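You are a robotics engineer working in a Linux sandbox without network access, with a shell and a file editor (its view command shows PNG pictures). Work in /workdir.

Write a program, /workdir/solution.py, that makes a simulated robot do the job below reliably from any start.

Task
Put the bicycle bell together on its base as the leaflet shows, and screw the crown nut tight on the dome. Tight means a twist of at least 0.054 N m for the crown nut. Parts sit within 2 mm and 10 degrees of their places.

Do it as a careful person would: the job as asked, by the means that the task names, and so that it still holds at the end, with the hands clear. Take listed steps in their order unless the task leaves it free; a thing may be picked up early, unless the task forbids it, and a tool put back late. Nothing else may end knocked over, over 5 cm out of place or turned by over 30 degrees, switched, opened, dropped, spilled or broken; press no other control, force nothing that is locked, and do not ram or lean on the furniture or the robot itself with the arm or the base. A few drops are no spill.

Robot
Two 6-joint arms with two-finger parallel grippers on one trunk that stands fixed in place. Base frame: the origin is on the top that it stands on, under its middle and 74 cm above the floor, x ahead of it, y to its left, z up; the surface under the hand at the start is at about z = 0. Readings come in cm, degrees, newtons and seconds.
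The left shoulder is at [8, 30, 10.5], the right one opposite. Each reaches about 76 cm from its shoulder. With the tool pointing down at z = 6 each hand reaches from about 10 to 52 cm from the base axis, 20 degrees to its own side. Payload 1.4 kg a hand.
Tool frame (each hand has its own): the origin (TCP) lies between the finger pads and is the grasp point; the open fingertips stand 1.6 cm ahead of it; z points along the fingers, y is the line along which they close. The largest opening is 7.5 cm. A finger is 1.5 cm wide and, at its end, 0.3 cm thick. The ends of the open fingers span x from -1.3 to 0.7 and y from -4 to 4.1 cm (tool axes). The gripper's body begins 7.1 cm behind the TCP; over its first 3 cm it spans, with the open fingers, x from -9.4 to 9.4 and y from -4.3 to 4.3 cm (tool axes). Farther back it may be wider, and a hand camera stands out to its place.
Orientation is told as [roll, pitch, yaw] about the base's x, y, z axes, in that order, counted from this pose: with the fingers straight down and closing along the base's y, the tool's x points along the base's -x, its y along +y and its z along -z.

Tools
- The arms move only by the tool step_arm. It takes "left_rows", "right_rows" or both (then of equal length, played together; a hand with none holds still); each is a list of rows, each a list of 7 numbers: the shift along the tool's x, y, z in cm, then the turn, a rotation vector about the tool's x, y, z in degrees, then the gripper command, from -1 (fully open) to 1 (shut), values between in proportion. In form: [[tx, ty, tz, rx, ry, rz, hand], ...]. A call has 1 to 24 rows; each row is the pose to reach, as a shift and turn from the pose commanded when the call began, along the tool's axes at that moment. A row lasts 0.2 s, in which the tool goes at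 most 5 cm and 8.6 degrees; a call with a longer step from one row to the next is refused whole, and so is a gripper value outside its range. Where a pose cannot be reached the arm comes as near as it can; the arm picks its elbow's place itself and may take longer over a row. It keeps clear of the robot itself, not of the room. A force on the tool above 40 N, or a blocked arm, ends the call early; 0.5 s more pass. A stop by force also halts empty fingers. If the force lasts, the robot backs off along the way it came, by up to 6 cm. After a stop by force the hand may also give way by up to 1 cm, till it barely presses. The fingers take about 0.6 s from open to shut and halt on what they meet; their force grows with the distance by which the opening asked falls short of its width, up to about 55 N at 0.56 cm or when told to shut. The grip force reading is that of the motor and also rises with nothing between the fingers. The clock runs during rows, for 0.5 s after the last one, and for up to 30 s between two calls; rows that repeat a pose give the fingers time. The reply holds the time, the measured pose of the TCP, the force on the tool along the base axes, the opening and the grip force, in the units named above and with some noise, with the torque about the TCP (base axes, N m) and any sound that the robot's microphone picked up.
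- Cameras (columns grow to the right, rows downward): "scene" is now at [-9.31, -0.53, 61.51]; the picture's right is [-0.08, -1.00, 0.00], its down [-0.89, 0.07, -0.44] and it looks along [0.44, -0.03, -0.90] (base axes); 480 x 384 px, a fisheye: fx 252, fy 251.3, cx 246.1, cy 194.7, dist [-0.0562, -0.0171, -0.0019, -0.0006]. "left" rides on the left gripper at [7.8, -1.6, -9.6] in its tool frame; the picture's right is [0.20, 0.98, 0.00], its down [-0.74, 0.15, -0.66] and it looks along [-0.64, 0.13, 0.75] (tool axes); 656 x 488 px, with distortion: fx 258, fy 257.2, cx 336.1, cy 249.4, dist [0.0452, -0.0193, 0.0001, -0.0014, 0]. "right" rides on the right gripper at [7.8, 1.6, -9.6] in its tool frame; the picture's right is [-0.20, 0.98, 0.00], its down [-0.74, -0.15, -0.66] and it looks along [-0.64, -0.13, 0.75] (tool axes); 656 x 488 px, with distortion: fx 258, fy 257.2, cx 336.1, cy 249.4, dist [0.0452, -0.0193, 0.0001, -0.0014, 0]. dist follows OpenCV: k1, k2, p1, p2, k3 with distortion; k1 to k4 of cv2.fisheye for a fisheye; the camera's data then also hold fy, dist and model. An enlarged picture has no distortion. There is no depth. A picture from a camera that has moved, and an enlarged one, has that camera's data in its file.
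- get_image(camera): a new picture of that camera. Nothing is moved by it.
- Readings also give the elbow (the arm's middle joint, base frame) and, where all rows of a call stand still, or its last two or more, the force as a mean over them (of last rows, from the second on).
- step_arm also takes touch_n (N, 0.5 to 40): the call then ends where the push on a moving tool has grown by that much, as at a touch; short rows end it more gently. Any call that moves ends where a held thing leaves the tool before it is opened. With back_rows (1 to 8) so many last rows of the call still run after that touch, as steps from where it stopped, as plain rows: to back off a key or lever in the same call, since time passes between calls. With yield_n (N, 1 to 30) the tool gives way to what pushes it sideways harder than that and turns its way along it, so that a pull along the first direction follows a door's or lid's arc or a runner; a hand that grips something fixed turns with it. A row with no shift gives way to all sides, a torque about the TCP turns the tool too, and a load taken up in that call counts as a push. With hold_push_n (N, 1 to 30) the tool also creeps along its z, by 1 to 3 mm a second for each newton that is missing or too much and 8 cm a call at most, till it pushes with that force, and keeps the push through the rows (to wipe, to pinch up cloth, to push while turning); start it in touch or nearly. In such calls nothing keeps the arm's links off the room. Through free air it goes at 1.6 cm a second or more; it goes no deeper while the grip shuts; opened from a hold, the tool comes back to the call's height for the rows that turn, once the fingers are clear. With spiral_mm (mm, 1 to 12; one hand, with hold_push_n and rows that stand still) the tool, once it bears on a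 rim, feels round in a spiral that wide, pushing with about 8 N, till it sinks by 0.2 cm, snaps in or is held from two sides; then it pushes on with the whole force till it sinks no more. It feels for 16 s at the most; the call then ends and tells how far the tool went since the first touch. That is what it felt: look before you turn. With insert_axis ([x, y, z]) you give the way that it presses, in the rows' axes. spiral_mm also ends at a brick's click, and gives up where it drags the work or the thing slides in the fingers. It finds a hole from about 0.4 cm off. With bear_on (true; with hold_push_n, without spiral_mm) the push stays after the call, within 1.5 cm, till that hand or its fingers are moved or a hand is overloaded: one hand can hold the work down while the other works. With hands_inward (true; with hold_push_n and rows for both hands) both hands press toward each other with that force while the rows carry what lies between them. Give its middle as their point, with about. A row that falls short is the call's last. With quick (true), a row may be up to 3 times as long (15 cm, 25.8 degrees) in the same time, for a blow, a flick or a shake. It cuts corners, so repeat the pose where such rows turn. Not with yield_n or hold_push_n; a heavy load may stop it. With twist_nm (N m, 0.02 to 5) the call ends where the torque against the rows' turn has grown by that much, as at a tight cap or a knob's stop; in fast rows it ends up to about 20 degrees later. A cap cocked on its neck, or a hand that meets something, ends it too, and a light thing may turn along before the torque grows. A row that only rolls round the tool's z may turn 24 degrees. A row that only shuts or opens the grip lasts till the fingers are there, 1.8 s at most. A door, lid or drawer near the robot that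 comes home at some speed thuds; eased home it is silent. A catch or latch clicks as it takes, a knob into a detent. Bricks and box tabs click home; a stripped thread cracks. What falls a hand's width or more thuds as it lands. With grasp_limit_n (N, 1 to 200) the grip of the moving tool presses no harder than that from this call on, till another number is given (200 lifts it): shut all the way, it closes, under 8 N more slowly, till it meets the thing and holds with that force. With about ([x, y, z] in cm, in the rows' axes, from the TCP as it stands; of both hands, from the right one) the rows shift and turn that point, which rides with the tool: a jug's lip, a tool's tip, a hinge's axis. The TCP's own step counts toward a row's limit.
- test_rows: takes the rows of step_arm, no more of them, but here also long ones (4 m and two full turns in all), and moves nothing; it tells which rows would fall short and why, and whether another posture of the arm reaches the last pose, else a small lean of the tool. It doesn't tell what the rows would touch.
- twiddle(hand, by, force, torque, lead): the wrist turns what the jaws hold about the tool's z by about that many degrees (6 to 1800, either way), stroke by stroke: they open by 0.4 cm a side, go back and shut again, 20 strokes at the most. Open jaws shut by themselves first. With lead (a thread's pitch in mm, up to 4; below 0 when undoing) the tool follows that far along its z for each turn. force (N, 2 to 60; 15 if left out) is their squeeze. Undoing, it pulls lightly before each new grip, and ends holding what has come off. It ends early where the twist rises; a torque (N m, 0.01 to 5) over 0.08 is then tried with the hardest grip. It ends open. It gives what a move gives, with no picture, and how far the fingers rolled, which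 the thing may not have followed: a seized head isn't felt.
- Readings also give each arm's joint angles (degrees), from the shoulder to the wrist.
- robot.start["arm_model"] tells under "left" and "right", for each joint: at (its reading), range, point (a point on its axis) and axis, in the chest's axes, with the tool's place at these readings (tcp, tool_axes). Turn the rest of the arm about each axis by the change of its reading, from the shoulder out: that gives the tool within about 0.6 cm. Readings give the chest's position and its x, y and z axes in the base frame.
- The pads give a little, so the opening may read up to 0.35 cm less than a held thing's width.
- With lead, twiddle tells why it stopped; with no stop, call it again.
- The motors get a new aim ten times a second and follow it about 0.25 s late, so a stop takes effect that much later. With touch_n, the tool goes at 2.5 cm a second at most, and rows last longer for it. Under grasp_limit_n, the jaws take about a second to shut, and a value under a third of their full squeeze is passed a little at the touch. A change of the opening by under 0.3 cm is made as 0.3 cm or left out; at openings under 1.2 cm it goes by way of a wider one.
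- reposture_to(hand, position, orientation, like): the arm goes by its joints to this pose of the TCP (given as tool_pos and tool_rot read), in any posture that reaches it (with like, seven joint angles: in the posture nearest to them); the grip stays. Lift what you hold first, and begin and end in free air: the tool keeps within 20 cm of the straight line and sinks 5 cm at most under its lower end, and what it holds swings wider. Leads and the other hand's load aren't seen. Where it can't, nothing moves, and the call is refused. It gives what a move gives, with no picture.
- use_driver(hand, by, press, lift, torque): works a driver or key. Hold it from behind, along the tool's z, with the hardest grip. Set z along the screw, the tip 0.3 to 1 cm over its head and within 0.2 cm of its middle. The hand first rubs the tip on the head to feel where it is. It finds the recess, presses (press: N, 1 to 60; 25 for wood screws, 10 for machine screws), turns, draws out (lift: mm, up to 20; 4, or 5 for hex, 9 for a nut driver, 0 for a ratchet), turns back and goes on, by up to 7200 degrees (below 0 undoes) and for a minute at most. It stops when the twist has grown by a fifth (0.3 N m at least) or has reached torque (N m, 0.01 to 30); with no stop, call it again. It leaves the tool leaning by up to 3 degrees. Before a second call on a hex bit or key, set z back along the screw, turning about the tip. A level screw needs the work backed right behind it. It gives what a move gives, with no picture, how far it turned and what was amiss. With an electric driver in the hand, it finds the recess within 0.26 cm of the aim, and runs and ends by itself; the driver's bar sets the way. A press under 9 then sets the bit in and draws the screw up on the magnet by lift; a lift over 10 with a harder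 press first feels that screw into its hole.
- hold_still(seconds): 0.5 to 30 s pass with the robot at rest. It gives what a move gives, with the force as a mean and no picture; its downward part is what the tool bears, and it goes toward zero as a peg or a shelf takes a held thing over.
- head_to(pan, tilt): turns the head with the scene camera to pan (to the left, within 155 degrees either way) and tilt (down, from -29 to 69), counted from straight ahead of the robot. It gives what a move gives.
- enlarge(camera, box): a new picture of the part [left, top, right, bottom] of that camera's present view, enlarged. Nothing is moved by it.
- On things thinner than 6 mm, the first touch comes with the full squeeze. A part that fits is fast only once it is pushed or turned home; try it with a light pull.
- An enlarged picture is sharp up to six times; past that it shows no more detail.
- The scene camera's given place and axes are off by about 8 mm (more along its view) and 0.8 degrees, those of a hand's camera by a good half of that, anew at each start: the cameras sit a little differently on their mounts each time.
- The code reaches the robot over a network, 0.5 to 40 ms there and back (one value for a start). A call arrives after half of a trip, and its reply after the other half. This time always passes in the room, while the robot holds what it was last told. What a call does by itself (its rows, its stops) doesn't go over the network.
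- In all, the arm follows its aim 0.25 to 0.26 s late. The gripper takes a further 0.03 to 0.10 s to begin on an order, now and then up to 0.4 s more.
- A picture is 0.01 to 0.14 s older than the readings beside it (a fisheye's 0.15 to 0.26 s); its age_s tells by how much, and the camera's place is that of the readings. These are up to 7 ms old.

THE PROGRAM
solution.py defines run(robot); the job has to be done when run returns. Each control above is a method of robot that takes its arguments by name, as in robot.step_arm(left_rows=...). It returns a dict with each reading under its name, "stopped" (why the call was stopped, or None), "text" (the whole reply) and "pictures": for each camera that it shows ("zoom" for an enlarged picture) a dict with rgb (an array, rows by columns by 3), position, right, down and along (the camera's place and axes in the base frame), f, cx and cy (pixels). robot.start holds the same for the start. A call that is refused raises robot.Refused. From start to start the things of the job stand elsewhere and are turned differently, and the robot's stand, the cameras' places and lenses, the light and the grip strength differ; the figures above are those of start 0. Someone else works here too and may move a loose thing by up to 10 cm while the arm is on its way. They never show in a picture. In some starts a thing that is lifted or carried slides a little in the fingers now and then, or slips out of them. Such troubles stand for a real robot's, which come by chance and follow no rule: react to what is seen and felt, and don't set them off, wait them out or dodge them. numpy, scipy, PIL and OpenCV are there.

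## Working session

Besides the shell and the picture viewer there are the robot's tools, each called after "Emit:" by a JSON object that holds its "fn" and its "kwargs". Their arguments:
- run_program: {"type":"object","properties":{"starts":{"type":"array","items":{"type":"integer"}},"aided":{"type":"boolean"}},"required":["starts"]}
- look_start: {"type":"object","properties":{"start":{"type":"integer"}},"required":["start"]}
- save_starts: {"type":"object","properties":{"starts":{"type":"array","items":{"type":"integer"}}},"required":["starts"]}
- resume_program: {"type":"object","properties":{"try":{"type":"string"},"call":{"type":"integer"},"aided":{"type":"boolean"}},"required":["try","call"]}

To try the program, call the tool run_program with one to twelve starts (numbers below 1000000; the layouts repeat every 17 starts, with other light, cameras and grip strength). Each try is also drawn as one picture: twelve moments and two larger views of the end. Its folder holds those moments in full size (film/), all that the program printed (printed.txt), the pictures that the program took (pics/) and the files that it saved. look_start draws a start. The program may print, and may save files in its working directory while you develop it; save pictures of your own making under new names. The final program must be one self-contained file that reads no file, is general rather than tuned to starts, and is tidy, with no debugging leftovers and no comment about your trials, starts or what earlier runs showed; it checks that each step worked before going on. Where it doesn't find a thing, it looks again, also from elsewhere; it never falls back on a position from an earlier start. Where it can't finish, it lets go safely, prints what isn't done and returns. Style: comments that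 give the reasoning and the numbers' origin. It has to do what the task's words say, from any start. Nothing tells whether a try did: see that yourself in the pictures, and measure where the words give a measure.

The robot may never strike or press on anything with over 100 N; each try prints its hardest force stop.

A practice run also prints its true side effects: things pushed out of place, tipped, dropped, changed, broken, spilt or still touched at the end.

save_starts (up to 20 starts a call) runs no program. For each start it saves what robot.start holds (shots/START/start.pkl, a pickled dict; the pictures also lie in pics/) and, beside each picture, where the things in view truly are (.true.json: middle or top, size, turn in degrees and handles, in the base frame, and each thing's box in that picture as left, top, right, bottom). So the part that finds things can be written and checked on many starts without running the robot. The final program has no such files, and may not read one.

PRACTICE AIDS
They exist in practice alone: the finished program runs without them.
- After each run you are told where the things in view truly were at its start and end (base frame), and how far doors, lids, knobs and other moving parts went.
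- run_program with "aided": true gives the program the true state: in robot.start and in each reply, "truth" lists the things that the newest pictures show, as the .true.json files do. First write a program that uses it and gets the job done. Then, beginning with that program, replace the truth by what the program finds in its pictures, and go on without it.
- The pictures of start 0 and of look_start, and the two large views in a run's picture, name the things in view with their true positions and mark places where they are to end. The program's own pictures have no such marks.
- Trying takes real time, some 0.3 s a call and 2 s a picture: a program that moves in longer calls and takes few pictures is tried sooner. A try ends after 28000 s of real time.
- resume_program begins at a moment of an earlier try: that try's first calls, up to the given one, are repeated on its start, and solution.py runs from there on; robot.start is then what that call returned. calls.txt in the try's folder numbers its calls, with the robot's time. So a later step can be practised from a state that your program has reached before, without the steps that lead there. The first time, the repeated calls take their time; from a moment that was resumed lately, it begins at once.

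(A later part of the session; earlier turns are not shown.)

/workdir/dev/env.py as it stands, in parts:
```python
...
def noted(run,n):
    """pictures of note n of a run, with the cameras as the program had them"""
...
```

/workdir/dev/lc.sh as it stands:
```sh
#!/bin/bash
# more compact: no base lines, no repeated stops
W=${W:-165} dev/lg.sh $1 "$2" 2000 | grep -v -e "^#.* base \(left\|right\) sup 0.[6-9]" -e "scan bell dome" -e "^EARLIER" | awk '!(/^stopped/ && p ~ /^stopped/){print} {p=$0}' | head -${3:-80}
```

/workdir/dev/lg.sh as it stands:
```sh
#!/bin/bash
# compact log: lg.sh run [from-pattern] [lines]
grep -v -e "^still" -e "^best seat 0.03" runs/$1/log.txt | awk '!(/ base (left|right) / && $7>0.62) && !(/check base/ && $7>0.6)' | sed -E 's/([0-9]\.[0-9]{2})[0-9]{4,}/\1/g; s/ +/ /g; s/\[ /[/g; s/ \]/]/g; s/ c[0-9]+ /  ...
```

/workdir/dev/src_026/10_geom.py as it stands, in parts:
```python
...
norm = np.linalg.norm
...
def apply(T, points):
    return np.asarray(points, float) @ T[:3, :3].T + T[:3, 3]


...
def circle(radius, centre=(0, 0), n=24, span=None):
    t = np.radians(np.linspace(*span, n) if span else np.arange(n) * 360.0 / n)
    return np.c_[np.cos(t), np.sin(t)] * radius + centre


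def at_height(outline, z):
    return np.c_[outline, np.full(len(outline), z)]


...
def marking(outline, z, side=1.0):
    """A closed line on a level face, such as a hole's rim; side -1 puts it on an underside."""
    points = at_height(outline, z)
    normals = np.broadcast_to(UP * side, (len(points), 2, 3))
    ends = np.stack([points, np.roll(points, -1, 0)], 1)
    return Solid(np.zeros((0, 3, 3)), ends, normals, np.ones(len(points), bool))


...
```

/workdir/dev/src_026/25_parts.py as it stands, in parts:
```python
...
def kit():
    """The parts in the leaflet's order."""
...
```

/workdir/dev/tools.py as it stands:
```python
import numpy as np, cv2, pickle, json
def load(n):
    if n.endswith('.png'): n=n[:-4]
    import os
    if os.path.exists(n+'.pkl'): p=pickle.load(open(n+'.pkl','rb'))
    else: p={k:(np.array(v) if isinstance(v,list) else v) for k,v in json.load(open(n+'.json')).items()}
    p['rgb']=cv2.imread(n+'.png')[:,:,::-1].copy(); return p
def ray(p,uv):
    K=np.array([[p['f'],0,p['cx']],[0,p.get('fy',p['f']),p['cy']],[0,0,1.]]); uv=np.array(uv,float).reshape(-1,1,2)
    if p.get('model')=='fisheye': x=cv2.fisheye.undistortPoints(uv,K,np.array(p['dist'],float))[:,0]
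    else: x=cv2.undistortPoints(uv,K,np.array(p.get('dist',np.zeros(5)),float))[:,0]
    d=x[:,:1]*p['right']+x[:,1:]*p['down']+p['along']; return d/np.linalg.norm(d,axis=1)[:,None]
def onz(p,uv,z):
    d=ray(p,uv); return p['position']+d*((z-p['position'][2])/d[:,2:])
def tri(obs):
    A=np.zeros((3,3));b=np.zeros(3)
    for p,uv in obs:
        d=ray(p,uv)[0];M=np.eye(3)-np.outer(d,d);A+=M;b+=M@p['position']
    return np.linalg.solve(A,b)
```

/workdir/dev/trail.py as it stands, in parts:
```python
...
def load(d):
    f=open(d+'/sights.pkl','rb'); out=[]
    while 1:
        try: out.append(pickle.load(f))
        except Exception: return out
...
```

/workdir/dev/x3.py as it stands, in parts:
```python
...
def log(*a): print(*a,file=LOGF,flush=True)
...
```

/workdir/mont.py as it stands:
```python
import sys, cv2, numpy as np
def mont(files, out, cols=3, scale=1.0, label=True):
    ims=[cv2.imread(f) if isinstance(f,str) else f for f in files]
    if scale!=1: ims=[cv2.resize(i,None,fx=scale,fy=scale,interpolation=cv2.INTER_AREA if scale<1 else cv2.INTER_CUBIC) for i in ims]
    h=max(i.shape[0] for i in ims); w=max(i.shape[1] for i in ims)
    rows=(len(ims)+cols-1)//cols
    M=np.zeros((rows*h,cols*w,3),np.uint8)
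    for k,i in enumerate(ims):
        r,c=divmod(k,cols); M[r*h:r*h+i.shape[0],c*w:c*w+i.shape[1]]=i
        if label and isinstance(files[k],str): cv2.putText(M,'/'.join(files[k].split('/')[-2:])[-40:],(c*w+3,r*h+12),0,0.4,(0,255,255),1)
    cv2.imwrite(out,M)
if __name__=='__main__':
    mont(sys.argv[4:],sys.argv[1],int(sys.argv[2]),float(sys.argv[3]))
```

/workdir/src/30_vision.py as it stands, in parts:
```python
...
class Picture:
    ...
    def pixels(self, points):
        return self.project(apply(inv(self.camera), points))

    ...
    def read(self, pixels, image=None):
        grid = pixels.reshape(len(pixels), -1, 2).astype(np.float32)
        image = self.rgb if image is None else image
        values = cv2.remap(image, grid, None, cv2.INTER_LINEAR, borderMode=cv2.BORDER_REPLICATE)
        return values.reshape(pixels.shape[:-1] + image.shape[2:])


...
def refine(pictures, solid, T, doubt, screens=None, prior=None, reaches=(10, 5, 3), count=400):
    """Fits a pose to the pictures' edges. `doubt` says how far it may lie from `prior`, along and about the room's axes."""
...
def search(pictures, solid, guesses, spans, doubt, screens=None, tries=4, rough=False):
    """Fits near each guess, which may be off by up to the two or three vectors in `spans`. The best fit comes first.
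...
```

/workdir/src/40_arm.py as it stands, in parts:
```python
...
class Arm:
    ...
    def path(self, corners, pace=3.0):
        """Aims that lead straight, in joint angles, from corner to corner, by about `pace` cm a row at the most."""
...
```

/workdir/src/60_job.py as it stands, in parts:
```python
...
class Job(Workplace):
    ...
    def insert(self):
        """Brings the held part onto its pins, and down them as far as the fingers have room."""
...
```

```bash
cd /workdir; cat > /tmp/s.py <<'EOF'
import re,glob,numpy as np
for d in sorted(glob.glob('/workdir/runs/028_*')):
    L=open(d+'/log.txt').read().split('\n'); name=None; slide=None; got=False; ori=''
    num=lambda s:[float(v) for v in re.findall(r'-?\d+\.?\d*(?:e-?\d+)?',s)]
    for l in L:
        if l.startswith('PLAN'): name=' '.join(l.split()[1:4]); touch=''
        if ' orient ' in l: ori=re.search(r'sup \S+ n \d+',l).group(0)
        if 'slide' in l: slide=num(l); o=ori
        if l.strip().startswith('touch'): touch=num(l)[2]
        if l.startswith('grasped'): g=num(l)[2:5]; got=True
        if got and 'in hand' in l:
            got=False; print(d[-3:],f'{name:28s} slide {slide[2]:5.2f} inhand',np.round(num(l.split('in hand')[1])[:3],2),'grasp',g,o,touch)
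EOF
python3 /tmp/s.py | sort -k2,3 -s
```

```text
180 bell dome right              slide -0.13 inhand [-0.09 -0.    0.07] grasp [-0.08, 0.03, 0.03] sup 0.79 n 185 
183 bell dome right              slide -0.13 inhand [-0.03 -0.    0.1 ] grasp [0.02, 0.03, 0.05] sup 0.83 n 142 
190 bell dome right              slide -0.16 inhand [-0.06 -0.    0.09] grasp [-0.07, -0.17, 0.01] sup 0.86 n 267 
180 crown nut right              slide -0.16 inhand [ 0.05 -0.    0.01] grasp [0.02, -0.14, -0.03] sup 0.84 n 65 
183 crown nut right              slide -0.19 inhand [-0.05  0.01 -0.07] grasp [0.02, 0.02, 0.0] sup 0.73 n 108 
183 crown nut right              slide -0.23 inhand [ 0.03  0.01 -0.05] grasp [-0.02, 0.08, -0.08] sup 0.80 n 107 
183 crown nut right              slide -0.23 inhand [-0.   -0.01 -0.08] grasp [-0.05, 0.04, -0.03] sup 0.77 n 173 
183 crown nut right              slide -0.19 inhand [0.06 0.01 0.06] grasp [0.03, -0.05, -0.02] sup 0.79 n 146 
183 crown nut right              slide -0.10 inhand [-0.07  0.    0.01] grasp [-0.06, 0.05, -0.07] sup 0.99 n 256 
183 crown nut right              slide -0.10 inhand [-0.01 -0.   -0.03] grasp [-0.06, -0.14, -0.12] sup 0.98 n 164 
190 crown nut left               slide -0.32 inhand [-0.11  0.01  0.14] grasp [-0.07, 0.23, -0.03] sup 0.99 n 180 
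180 double gear right            slide -0.10 inhand [-0.11 -0.01 -0.02] grasp [-0.07, 0.0, 0.02] sup 0.79 n 168 
183 double gear left             slide -0.08 inhand [-0.11 -0.    0.06] grasp [-0.01, -0.03, 0.02] sup 0.85 n 110 
190 double gear right            slide -0.16 inhand [-0.   -0.    0.11] grasp [0.08, -0.03, 0.02] sup 0.55 n 132 
180 first striker ring           slide -0.13 inhand [-0.02 -0.    0.08] grasp [-0.09, 0.09, -0.01] sup 0.74 n 186 
183 first striker ring           slide -0.12 inhand [-0.05 -0.01 -0.04] grasp [0.01, -0.1, -0.16] sup 0.82 n 147 
190 first striker ring           slide -0.16 inhand [-0.   -0.    0.08] grasp [0.02, 0.02, -0.01] sup 0.75 n 158 
180 keeper link right            slide -0.10 inhand [-0.   -0.17 -0.12] grasp [0.05, -0.14, -0.12] sup 0.81 n 160 
183 keeper link right            slide -0.33 inhand [ 0.   -0.14  0.11] grasp [-0.09, -0.04, -0.08] sup 0.50 n 168 
183 keeper link right            slide  0.10 inhand [0.   0.05 0.05] grasp [0.05, -0.15, -0.02] sup 0.82 n 155 -0.11
190 keeper link right            slide -0.10 inhand [ 0.   -0.05  0.02] grasp [-0.03, 0.0, -0.07] sup 0.82 n 190 
190 keeper link right            slide -0.00 inhand [-0.   -0.22  0.09] grasp [0.15, 0.09, -0.17] sup 0.80 n 187 0.0
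180 lever spring left            slide -0.07 inhand [-0.04  0.   -0.02] grasp [0.11, 0.16, -0.12] sup 0.96 n 302 -0.02
183 lever spring left            slide -0.13 inhand [-0.11 -0.02  0.19] grasp [0.06, 0.01, -0.12] sup 0.96 n 228 -0.01
190 lever spring left            slide -0.17 inhand [0.12 0.   0.15] grasp [-0.15, 0.14, -0.18] sup 0.86 n 207 0.0
180 rotor arm right              slide -0.10 inhand [-0.04  0.02  0.05] grasp [-0.06, 0.03, -0.05] sup 1.00 n 200 
183 rotor arm left               slide -0.12 inhand [-0.03 -0.01 -0.01] grasp [0.03, -0.02, -0.06] sup 0.93 n 159 
190 rotor arm right              slide -0.09 inhand [-0.16  0.01  0.11] grasp [-0.04, 0.01, 0.0] sup 0.78 n 207 
180 second striker ring          slide -0.13 inhand [-0.01  0.    0.11] grasp [0.04, -0.06, -0.03] sup 0.68 n 161 
183 second striker ring          slide -0.12 inhand [-0.05  0.    0.07] grasp [0.03, 0.01, -0.02] sup 0.79 n 180 
190 second striker ring          slide -0.13 inhand [-0.16  0.    0.1 ] grasp [-0.15, -0.07, 0.06] sup 0.82 n 186 
179 thumb lever right            slide -0.03 inhand [ 0.   -0.02  0.02] grasp [0.05, -0.05, 0.01] sup 0.90 n 287 
180 thumb lever right            slide -0.03 inhand [-0.02 -0.    0.09] grasp [0.08, 0.0, 0.04] sup 0.89 n 156 
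180 thumb lever right            slide -0.10 inhand [ 0.01 -0.01 -0.01] grasp [0.01, 0.04, -0.06] sup 0.79 n 168 
183 thumb lever left             slide -0.08 inhand [-0.03 -0.02  0.01] grasp [0.02, -0.1, 0.05] sup 0.90 n 204 
190 thumb lever left             slide -0.09 inhand [ 0.01 -0.01  0.04] grasp [-0.05, -0.03, 0.05] sup 0.90 n 188 
```

```bash
cd /workdir; python3 - <<'EOF'
import json
for st in (0,9,13):
    for t in json.load(open(f'shots/{st}/pics/000_scene.true.json'))['things']:
        print(st,{k:v for k,v in t.items() if k in('name','centre','size','top')})
EOF
grep -h "^#.* base \(left\|right\) " runs/028_start183/log.txt | head -3; grep -h " orient " runs/028_*/log.txt | awk '$8>0.75' | sed 's/.*\[//; s/\]//' | python3 -c "
import sys,numpy as np
a=np.array([[float(v) for v in l.split()] for l in sys.stdin]); print(len(a),a.mean(0).round(3),a.std(0).round(3))"
```

```text
0 {'name': 'thumb lever', 'centre': [38.7, 11.5, 2.2], 'size': [2.7, 4.6, 1.0]}
0 {'name': 'rotor arm', 'centre': [22.1, -1.4, 1.0], 'size': [4.3, 1.1, 1.9]}
0 {'name': 'bell dome', 'centre': [34.1, -20.1, 1.7], 'size': [5.8, 5.8, 2.2]}
0 {'name': 'crown nut', 'centre': [42.3, -5.4, 1.4], 'size': [1.4, 1.4, 1.0]}
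0 {'name': 'bell leaflet', 'centre': [57.9, 7.7, 13.3], 'size': [42.0, 19.3, 26.5]}
0 {'name': 'bell base', 'centre': [33.0, -2.0, 5.7], 'size': [11.2, 7.6, 9.5]}
0 {'name': 'bell board', 'centre': [33.0, -2.0, 1.0], 'size': [33.0, 20.0, 2.0]}
9 {'name': 'thumb lever', 'centre': [33.7, 6.5, 2.2], 'size': [2.7, 4.6, 1.0]}
9 {'name': 'lever spring', 'centre': [38.8, 7.7, 0.3], 'size': [3.2, 0.7, 0.6]}
9 {'name': 'rotor arm', 'centre': [20.7, -10.2, 1.9], 'size': [4.3, 1.1, 1.9]}
9 {'name': 'bell dome', 'centre': [29.2, -17.8, 2.0], 'size': [5.8, 5.8, 2.2]}
9 {'name': 'crown nut', 'centre': [36.3, -29.8, 0.5], 'size': [1.4, 1.4, 1.0]}
9 {'name': 'bell leaflet', 'centre': [52.8, -11.4, 13.3], 'size': [42.0, 19.3, 26.5]}
9 {'name': 'bell base', 'centre': [28.0, -7.0, 5.7], 'size': [11.2, 7.6, 9.5]}
9 {'name': 'bell board', 'centre': [28.0, -7.0, 1.0], 'size': [33.0, 20.0, 2.0]}
9 {'name': 'inner tube box', 'centre': [39.0, 70.0, -4.8], 'size': [6.0, 4.5, 12.0]}
13 {'name': 'thumb lever', 'centre': [38.7, 11.5, 2.2], 'size': [2.7, 4.6, 1.0]}
13 {'name': 'lever spring', 'centre': [31.8, 17.2, 0.3], 'size': [3.2, 0.7, 0.6]}
13 {'name': 'double gear', 'centre': [32.0, 11.5, 1.8], 'size': [1.8, 1.8, 0.6]}
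13 {'name': 'rotor arm', 'centre': [20.2, -1.7, 1.0], 'size': [4.3, 1.1, 1.9]}
13 {'name': 'bell dome', 'centre': [32.9, -13.0, 2.0], 'size': [5.8, 5.8, 2.2]}
13 {'name': 'crown nut', 'centre': [44.0, 8.2, 0.7], 'size': [1.4, 1.4, 1.0]}
13 {'name': 'bell leaflet', 'centre': [58.1, -8.0, 13.3], 'size': [42.0, 19.3, 26.5]}
13 {'name': 'bell base', 'centre': [33.0, -2.0, 5.7], 'size': [11.2, 7.6, 9.5]}
13 {'name': 'bell board', 'centre': [33.0, -2.0, 1.0], 'size': [33.0, 20.0, 2.0]}
#15 t42 c32 base left sup 0.83 n 344 [ 0.11 -0.68  0.75 -2.78 -0.65  1.89]
#16 t45 c32 base left sup 0.82 n 367 [-0.12 -0.11  0.08 -0.23  0.73 -0.07]
#17 t49 c33 base left sup 0.80 n 375 [-0.07  0.1   0.09 -0.01  0.15  0.24]
706 [ 0.014 -0.017 -0.002 -0.007  0.032 -0.015] [0.092 0.092 0.067 0.19  0.199 0.178]
```

```bash
cd /workdir; cat > /tmp/p.py <<'EOF'
exec(open('/workdir/dev/env.py').read())
run='/workdir/runs/028_start190'; pics,T,T0=noted(run,180)
J=type('J',(),{})(); 
bell=T0
import re
# the bell's pose from the sights file
f=open(run+'/sights.pkl','rb'); bell=pickle.load(f)[4]
ims=[]
for p in pics:
    c=p.pixels(apply(bell,(0,0,3.0))); s=p.f[0]/norm(apply(bell,(0,0,3.0))-p.camera[:3,3]); r=int(s*.7); k=500/(2*r)
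    im=cv2.resize(p.rgb[int(c[1])-r:int(c[1])+r,int(c[0])-r:int(c[0])+r,::-1].clip(0,255).astype(np.uint8),(500,500),interpolation=cv2.INTER_CUBIC)
    for rad,z,col in((.195,3.13,(0,255,0)),(.125,3.2,(0,255,0)),(.1,3.3,(0,0,255)),(.195,3.2,(0,0,255))):
        for u in p.pixels(apply(bell,at_height(circle(rad,n=40),z))): cv2.circle(im,tuple(((u-(int(c[0])-r,int(c[1])-r)+.5)*k).astype(int)),1,col,-1)
    ims.append(im)
run='/workdir/runs/028_start183'; nut=kit()[-1]
for n in(376,378,365):
    (p,),T,T0=noted(run,n); z=1.0
    for rad in(.2,.21,.22,.23,.24,.25,.26):
        fit=refine([p],marking(circle(rad),1.0),T,(.01,)*6,None,reaches=(3,)); print(n,rad,round(fit.support,2),fit.count,end=' | ')
    print()
mont(ims,'/workdir/v.png',2)
EOF
python3 /tmp/p.py
```

```text
376 0.2 0.45 55 | 376 0.21 0.45 58 | 376 0.22 0.54 61 | 376 0.23 0.89 64 | 376 0.24 0.93 66 | 376 0.25 0.56 69 | 376 0.26 0.42 72 | 
378 0.2 0.39 61 | 378 0.21 0.48 64 | 378 0.22 0.63 67 | 378 0.23 0.93 70 | 378 0.24 0.8 73 | 378 0.25 0.48 76 | 378 0.26 0.38 79 | 
365 0.2 0.66 44 | 365 0.21 0.74 46 | 365 0.22 0.84 48 | 365 0.23 0.87 50 | 365 0.24 0.83 52 | 365 0.25 0.73 55 | 365 0.26 0.59 57 | 
```

View /workdir/v.png

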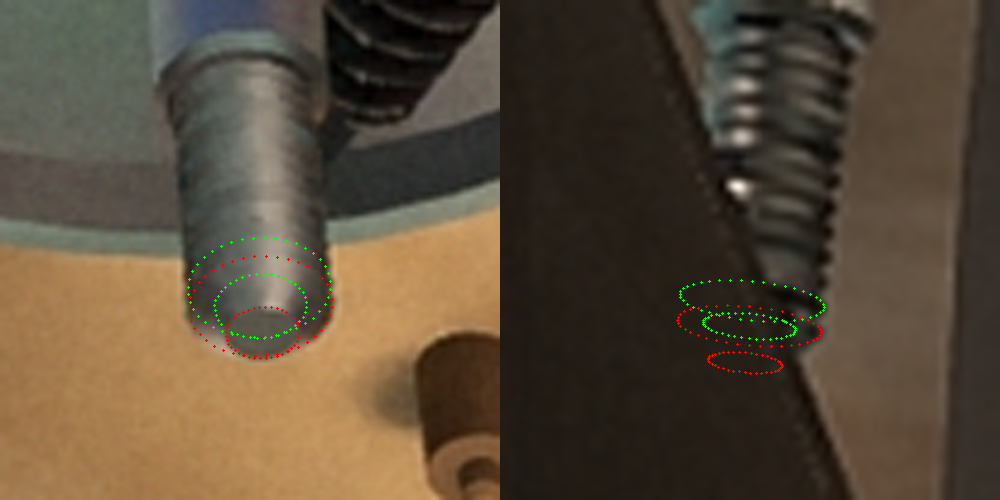

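```bash
cd /workdir; W=200 dev/lc.sh 028_start180 "FINAL thumb lever" 140 | grep -v -e " orient " -e "^ slide" | awk '/PLAN double gear/{exit} {print}'
```

```text
FINAL thumb lever [0.02 -0.01 0. -0.19 0.07 0.79] 0.73
#68 t177 scan lever spring 0.54 sup 0.70 n 97 [14.96 8.6 -6.69 96.69 -99.25 -47.26]
#70 t190 inspect lever spring 0.02 t117 sup 0.68 n 341 [0.84 -0.55 0.91 98.51 -82.46 -62.91]
#72 t216 inspect lever spring 0.02 t129 sup 0.56 n 330 [-0.06 -1.59 -0.14 -23.35 -153.49 -73.57]
#74 t227 inspect lever spring 0.00 t135 sup 0.51 n 329 [-0.64 -0.63 0.51 -4.31 -164.51 -68.66]
#76 t244 inspect lever spring 0.01 t148 sup 0.65 n 236 [-2.05 1.89 1.35 -13.81 -169.42 -47.87]
#78 t266 inspect lever spring 0.00 t34 sup 0.49 n 300 [-1.21 -1.73 2.88 -13.52 -31.11 -19.57]
#80 t285 inspect lever spring 0.01 t25 sup 0.79 n 14 [-3.08 -1.72 0.5 24.65 13.13 88.51]
#82 t303 inspect lever spring 0.03 t0 sup 0.89 n 45 [-3.17 -1.86 -0.76 0.01 0.01 88.86]
#84 t318 inspect lever spring 0.14 t43 sup 0.79 n 253 [-2.42 0.03 -1.36 32.64 34.43 83.28]
#86 t340 inspect lever spring 0.02 t37 sup 0.75 n 49 [-2.36 -1.91 0.13 -35.2 -21.86 92.9]
#89 t370 inspect lever spring 0.05 t121 sup 0.58 n 327 [0.23 0.59 0.46 70.55 -104.94 -42.5]
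#91 t381 inspect lever spring 0.07 t123 sup 0.67 n 336 [0.55 -0.11 0.36 105.28 -84.79 -58.79]
#94 t410 inspect lever spring 0.05 t120 sup 0.56 n 331 [0.15 -1.3 0.57 74.64 -102.11 -45.52]
#96 t420 inspect lever spring 0.10 t131 sup 0.66 n 332 [1.33 -0.33 -0.49 94.76 -101.89 -45.01]
#100 t453 inspect lever spring 0.10 t35 sup 0.68 n 341 [-1.19 -2.91 1.77 -2.27 53.47 168.12]
#102 t466 inspect lever spring 0.08 t49 sup 0.67 n 341 [-0.57 -0.39 0.21 -49.41 -1.69 -3.29]
#105 t505 inspect lever spring -0.01 t0 sup 0.00 n 300 [-1.69 1.47 0.02 0. -0. 170.01]
#108 t540 inspect lever spring 0.04 t134 sup 0.61 n 342 [0.07 0.45 -1.59 110.52 -91.74 -46.82]
#110 t554 inspect lever spring 0.01 t146 sup 0.98 n 48 [0.85 1.14 -0.01 146.25 1.06 0.32]
#113 t589 inspect lever spring 0.01 t126 sup 0.55 n 326 [0.17 0.59 0.47 90.65 97.27 46.79]
#115 t611 inspect lever spring -0.01 t132 sup 0.18 n 319 [2.03 0.91 0.82 121.12 77.04 51.97]
#118 t638 inspect lever spring 0.09 t143 sup 0.68 n 339 [0.04 -0.05 0.22 143.12 -11.11 3.85]
#120 t649 inspect lever spring 0.02 t117 sup 0.46 n 302 [0.15 -0.82 2.38 117.11 5.85 -3.42]
#123 t679 inspect lever spring 0.00 t88 sup 0.53 n 292 [0.3 -0.21 0.36 69.86 -100.24 -125.3]
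oracle right hand would fall short: row 18, 19, 20 (row 18: the arm would meet the robot's body; short by 1.4 cm and 1.0 degrees; no clear posture reaches the last pose from here; it does with the too
oracle right hand would fall short: row 10, 11, 12 (row 10: the arm would meet the robot's body; short by 2.1 cm and 2.0 degrees; no clear posture reaches the last pose from here; it does with the too
oracle right hand would fall short: row 11, 12 (row 11: the arm would meet the robot's body; short by 1.1 cm and 1.0 degrees; no clear posture reaches the last pose from here; it does with the tool tu
oracle right hand would fall short: row 11, 12, 13 (row 11: the arm would meet the robot's body; short by 1.0 cm and 1.0 degrees; no clear posture reaches the last pose from here; it does with the too
oracle right hand would fall short: row 10, 13, 14, 15 (row 10: joint 4 at its end (1 is at the shoulder); short by 1.2 cm and 4.0 degrees; no clear posture reaches the last pose from here; it does wi
oracle right hand would fall short: row 18, 19, 20 (row 18: the arm would meet the robot's body; short by 1.3 cm and 1.0 degrees; no clear posture reaches the last pose from here; it does with the too
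oracle right hand would fall short: row 10, 11, 12 (row 10: the arm would meet the robot's body; short by 2.4 cm and 3.0 degrees; no clear posture reaches the last pose from here; it does with the too
oracle right hand would fall short: row 12 (row 12: the arm would meet the robot's body; short by 2.0 cm and 0.0 degrees; no clear posture reaches the last pose from here; it does with the tool turned
oracle right hand would fall short: row 12 (row 12: the arm would meet the robot's body; short by 2.4 cm and 3.0 degrees; no clear posture reaches the last pose from here; it does with the tool turned
oracle right hand would fall short: row 14 (row 14: the arm would meet the robot's body; short by 2.2 cm and 5.0 degrees; no clear posture reaches the last pose from here; it does with the tool turned
oracle right hand would fall short: row 17, 18, 19 (row 17: the arm would meet the robot's body; short by 0.4 cm and 1.0 degrees; no clear posture reaches the last pose from here; it does with the too
oracle right hand would fall short: row 19, 20, 21, 22, 23 (row 19: the arm would meet the robot's body; short by 0.7 cm and 1.0 degrees; no clear posture reaches the last pose from here; it does with
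oracle right hand would fall short: row 22, 23 (row 22: the arm would meet the robot's body; short by 2.1 cm and 0.0 degrees; no clear posture reaches the last pose from here; it does with the tool tu
oracle right hand would fall short: row 12 (row 12: the arm would meet the robot's body; short by 1.8 cm and 0.0 degrees; no clear posture reaches the last pose from here; it does with the tool turned
oracle right hand would fall short: row 13 (row 13: the arm would meet the robot's body; short by 1.8 cm and 2.0 degrees; no clear posture reaches the last pose from here; it does with the tool turned
stopped ['time_s: 700.4', "right hand out of reach, approached as far as the arm can: row 18 (row 18: the arm would meet the robot's body; short by 0.6 cm and 1.0 degrees)", "right joints allow a turn
TROUBLE lever spring the right hand stopped short (out of reach)
lag [-0.06 0.7 0.35 -1.4 0.29 -0.7]
#125 t706 scan lever spring 0.54 sup 0.69 n 97 [14.97 8.58 -6.7 95.59 -99.99 -46.76]
lag [-0.05 0.46 -0.22 -0.6 -0.44 -0.09]
#127 t719 inspect lever spring 0.01 t123 sup 0.69 n 336 [-0.75 -1.07 3.08 89.23 -96.32 -50.89]
lag [-0.33 -0.11 0.89 -0.84 -0.01 -0.5]
#129 t748 inspect lever spring -0.01 t95 sup 0.21 n 265 [0.07 -0.66 0.49 97.85 4.06 -44.1]
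#131 t756 inspect lever spring -0.00 t53 sup 0.35 n 339 [-1.08 -0.67 0.24 42.1 41.39 85.22]
lag [0.24 0.09 -0.39 -0.3 0.5 -0.3]
#133 t772 inspect lever spring 0.05 t90 sup 0.64 n 177 [0.18 0.16 0.99 77.52 68.9 88.2]
lag [-0.56 0.3 -0.31 -0.12 -0.57 -0.74]
#135 t791 inspect lever spring 0.01 t112 sup 0.52 n 221 [0.03 -0.34 0.69 108.42 -61.18 -66.83]
#137 t815 inspect lever spring 0.05 t104 sup 0.52 n 256 [2.95 0.35 -0.27 79.25 79.79 62.33]
#139 t838 inspect lever spring 0.01 t0 sup 0.43 n 99 [-3.46 -0.64 0.7 0. -0. 86.47]
lag [0.08 -0.19 -0.38 -0.68 0.09 -0.06]
#141 t852 inspect lever spring 0.05 t149 sup 0.63 n 119 [2.24 1.03 0.45 94.53 -123.67 -32.5]
#143 t872 inspect lever spring 0.04 t94 sup 0.62 n 295 [1.31 3.79 1.17 70.14 72.96 65.6]
#146 t902 inspect lever spring 0.09 t121 sup 0.65 n 325 [1.69 1.17 -1.74 113.52 -74.16 -65.95]
#148 t912 inspect lever spring 0.01 t114 sup 0.69 n 342 [0.32 -0.62 1.72 96.34 -80.19 -65.27]
#151 t941 inspect lever spring 0.59 t25 sup 0.67 n 299 [-0.41 -0.05 0.54 32.19 10.31 148.32]
TROUBLE lever spring no hand can take the lever spring as it lies
#154 t967 inspect lever spring 0.62 t24 sup 0.65 n 342 [-0.19 0.26 0.87 32.03 7.72 147.42]
PLAN lever spring right m-1.90 sl0.25 pl0.4 [38.82 -17.63 0.54] t24 [-1. -13. -25.] TURN [-0.53 0.02 0.2]
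#156 t986 part lever spring sup 0.65 n 276 [0.06 0.05 0.03 1.3 0.08 -0.87]
#158 t988 part lever spring sup 0.50 n 266 [-0.3 0.01 0.16 2.22 -0.45 0.83]
 miss [-0.14 0.09 -0.79] False 0.15
#160 t994 part lever spring sup 0.48 n 266 [-0.18 0. 0.03 2.62 -1.73 -0.85]
TROUBLE lever spring the lever spring isn't where it was seen
#163 t1004 inspect lever spring 0.68 t22 sup 0.68 n 327 [-0.04 -0.27 0.01 28.69 6. 147.09]
PLAN lever spring right m-1.75 sl0.25 pl0.4 [38.86 -17.67 0.48] t22 [1. -15. -26.] TURN [0.07 0.02 0.2]
#165 t1024 part lever spring sup 0.64 n 273 [-0.02 0.08 0.09 -0.01 1.28 -0.44]
#167 t1026 part lever spring sup 0.58 n 265 [-0.07 -0.01 0.06 0.03 0.2 0.43]
 miss [-0.01 0.04 -0.99] False 0.0
#169 t1032 part lever spring sup 0.51 n 259 [-0.04 0.04 -0.01 -3.75 -0.1 0.36]
 miss [-0.01 0. -0.01] False 0.0
grasped 0.49 0.58 [-0. 0.14 -0.02 -0.4 -0.33 1.68]
lay down lever spring [29.23 13.66 1.91] 2.36
lag [-0.13 0.53 -0.2 -0.1 -0.61 -0.8]
```

```bash
cd /workdir; python3 - <<'EOF'
import glob,json,numpy as np,sys
sys.path.insert(0,'.')
from mont import mont
out=[]
for f in sorted(glob.glob('runs/028_start180/pics/*_zoom.json')):
    d=json.load(open(f)); p=np.array([38.8,-17.6,.9])-d['position']; z=p@d['along']; u=p@d['right']/z*d['f']+d['cx']; v=p@d['down']/z*d['f']+d['cy']
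    if d['position'][2]<50 and z>0 and 0<u<656 and 0<v<488 and 14<d['f']/z<60 and int(f.split('/')[-1].split('_')[0])<700: out.append(f[:-4]+'png'); print(f[-14:],round(d['f']/z),int(u),int(v),np.round(d['position']))
mont(out[:9],'v.png',3,.8)
EOF
```

```text
/028_zoom.json 23 330 380 [15. 11. 23.]
/033_zoom.json 25 90 313 [ 9. -4. 23.]
/037_zoom.json 25 567 326 [27. 12. 23.]
/042_zoom.json 23 241 410 [16.  1. 23.]
/056_zoom.json 23 24 381 [  9. -10.  23.]
/240_zoom.json 21 40 44 [28. -9. 17.]
/251_zoom.json 22 110 403 [11. -6. 14.]
/284_zoom.json 26 502 224 [30. -0. 16.]
/291_zoom.json 17 347 84 [32. -7. 13.]
/308_zoom.json 53 132 456 [ 33. -38.  10.]
/379_zoom.json 15 122 156 [ 29. -31.  16.]
/463_zoom.json 32 624 233 [27.  7. 18.]
/484_zoom.json 21 248 28 [ 34. -26.  14.]
/489_zoom.json 24 12 373 [11. -9. 14.]
/495_zoom.json 31 599 320 [33.  9. 17.]
/514_zoom.json 20 427 338 [ 24. -13.  24.]
/546_zoom.json 16 333 196 [ 30. -12.  13.]
/549_zoom.json 17 330 219 [ 30. -12.  11.]
/557_zoom.json 18 331 232 [ 30. -12.  10.]
/580_zoom.json 17 331 189 [ 30. -12.  12.]
/584_zoom.json 18 331 215 [ 30. -12.  10.]
/592_zoom.json 19 329 230 [ 30. -12.   9.]
```

View /workdir/v.png

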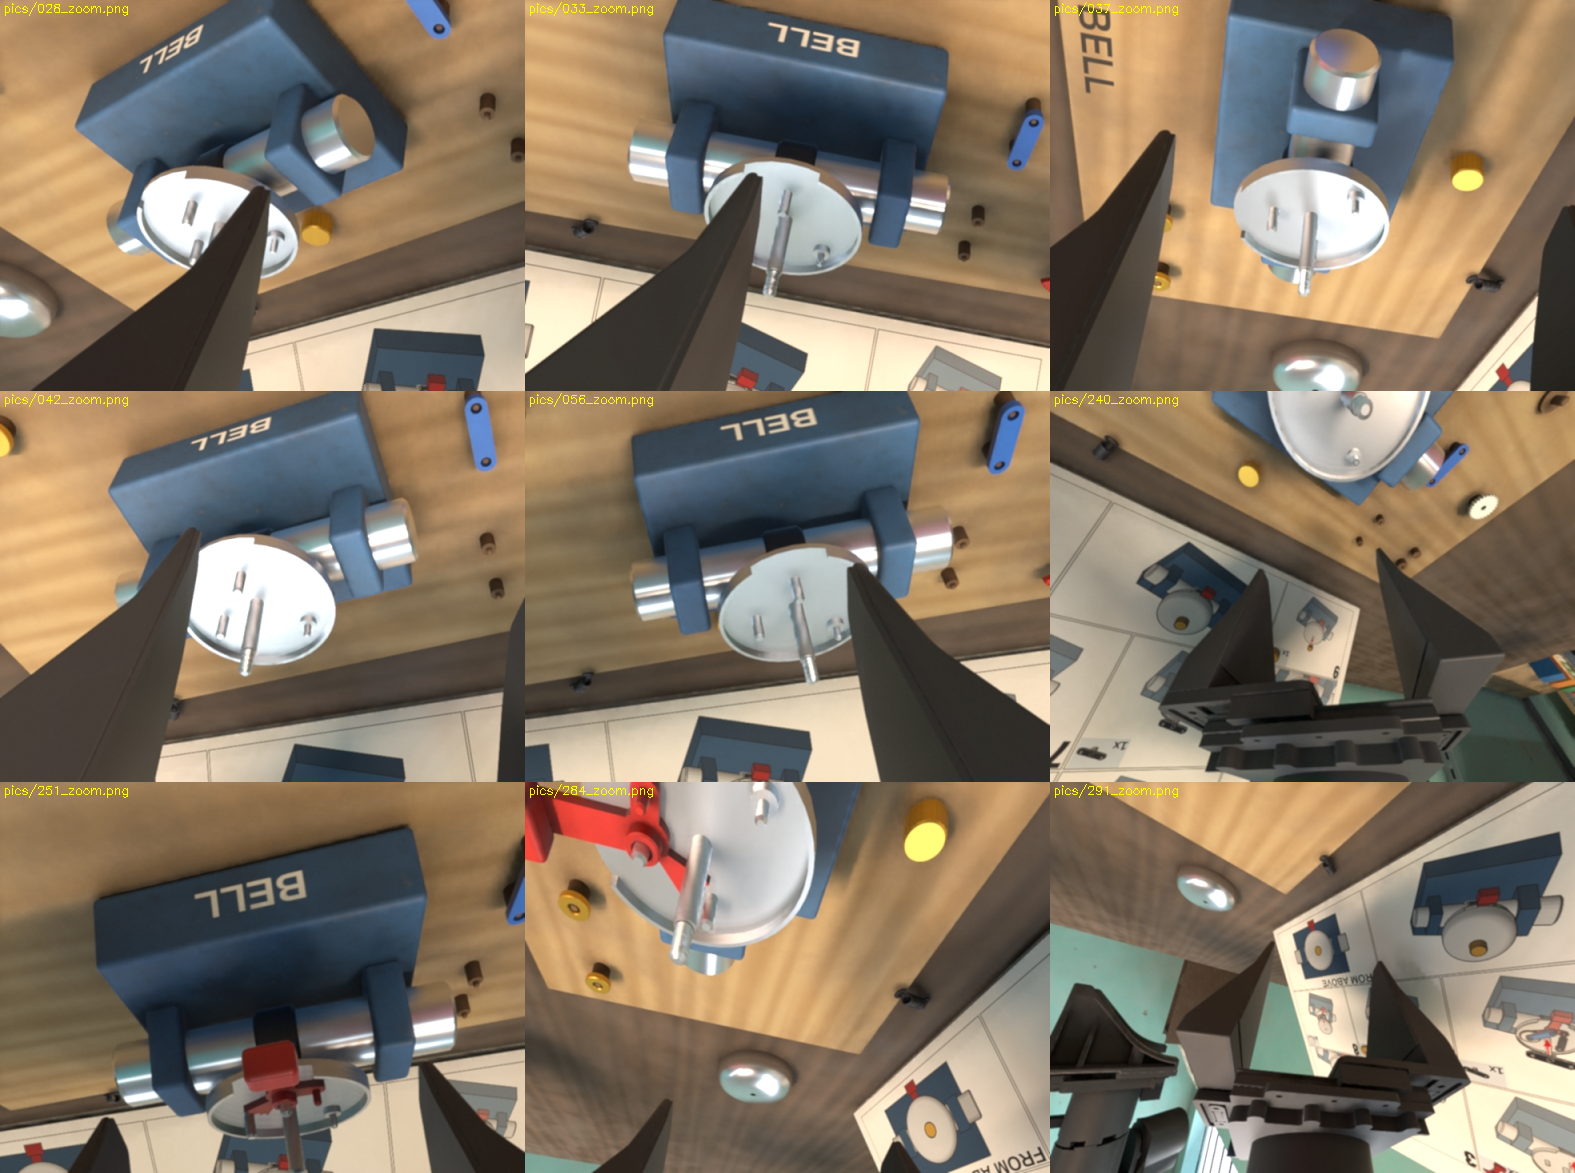

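```bash
cd /workdir; cat dev/f5.py | head -40; ls runs/019_start* -d | wc -l; ls runs/019_start10 | head -30 | tr '\n' ' '; cat dev/x2.py | head -40; ls -d runs/02[0-8]_* | tr '\n' ' '
```

```text
__name__='x'; exec(open('/workdir/dev/f4.py').read()); rows=[]
for k,pi in [(7,1),(8,1),(10,1),(6,7),(11,7),(8,7),(0,7),(2,3)]:
    pics,TR,W,screens=prep(SURVEY[k]); part=parts[pi]; T=true_poses(TR,W)[pi]; row=[]; m=apply(T,part.middle)
    for p in pics[3:]:
        c=p.pixels(m)
        if not p.inside(c,25) or apply(inv(p.camera),m)[2]<5: continue
        P=patches(p,part.colour,part.girth,screens); r=[(i,s) for i,(s,px) in enumerate(P) if norm(px-c)<40]
        g=m.copy(); g[2]=room.floor(g); f=identify(p,part,g,.3*part.size+.3,screens)[0]; f2=polish(p,part,f,screens)
        row.append(chip(p,part,f2.T,f"{p.kind[0]} {r[0][1] if r else 0:.2f} s{f.score:.2f}>{f2.support:.2f}/{f2.score:.2f} t{tilt_of(f2.T):.0f}",screens,220))
    print(TR[part.name]); rows+=(row+[np.zeros((220,220,3),np.uint8)]*7)[:7]
mont(rows,'pics/m.png',7)
12
def run(robot):
    R=Arm(robot,'right'); rng=np.random.default_rng(0); res={}
    def err(goal): return R.reading[:3,3]-goal[:3,3]
    for trial in range(8):
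      for mode in 'ABCD':
        goal=hp((30+rng.uniform(-3,3),-22+rng.uniform(-3,3),9),rng.uniform(-30,60),-5)
        R.follow(R.chain.inverse([shifted(goal,(0,0,1.5)),goal]),pace=2); E=[err(goal)]; bias=np.zeros(3)
        for k in range(4):
            bias-=E[-1]*(1 if mode=='A' else .6); aim=shifted(goal,bias)
            if mode in 'AD': R.play([aim]*2)
            if mode=='B': R.play([shifted(aim,(0,0,.6))]*2+[aim]*2)
            if mode=='C':
                q=R.chain.inverse(aim)[0]; d=np.array([.5,.4,.6,.8,.8,.8]); R.play(list(R.chain.forward(np.array([q+d*a for a in (1,-.7,.45,-.25,0,0)]))[0]))
            E.append(err(goal))
        p=R.reading[:3,3].copy(); D=[]
        for dz in (.25,.25,.25):
            R.play([shifted(R.aim,(0,0,-dz))]*2); D.append(R.reading[:3,3]-p)
        res.setdefault(mode,[]).append(np.r_[E,D])
    pickle.dump(res,open('res.pkl','wb'))
    for m,v in res.items():
        v=np.array(v); log(m,'xy rms',np.sqrt((v[:,:,:2]**2).sum(2).mean(0))*10,'z rms',np.sqrt((v[:,:5,2]**2).mean(0))*10,'dz',v[:,5:,2].mean(0)*10,v[:,5:,2].std(0)*10,'dxy',v[:,5:,:2].mean(0).ravel()*10)
runs/020_start119 runs/020_start120 runs/020_start121 runs/020_start122 runs/020_start123 runs/020_start124 runs/020_start125 runs/020_start126 runs/020_start128 runs/020_start130 runs/020_start132 runs/020_start133 runs/021_start121 runs/021_start123 runs/021_start124 runs/021_start128 runs/022_start121 runs/022_start130 runs/022_start133 runs/023_start133 runs/024_start14 runs/025_start14 runs/026_start136 runs/026_start137 runs/026_start139 runs/026_start141 runs/026_start143 runs/026_start144 runs/026_start145 runs/026_start146 runs/026_start147 runs/026_start149 runs/026_start151 runs/026_start152 runs/027_start162 runs/027_start163 runs/027_start166 runs/027_start170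 runs/027_start174 runs/028_start179 runs/028_start180 runs/028_start183 runs/028_start190 ls: cannot access 'runs/019_start10': No such file or directory
```

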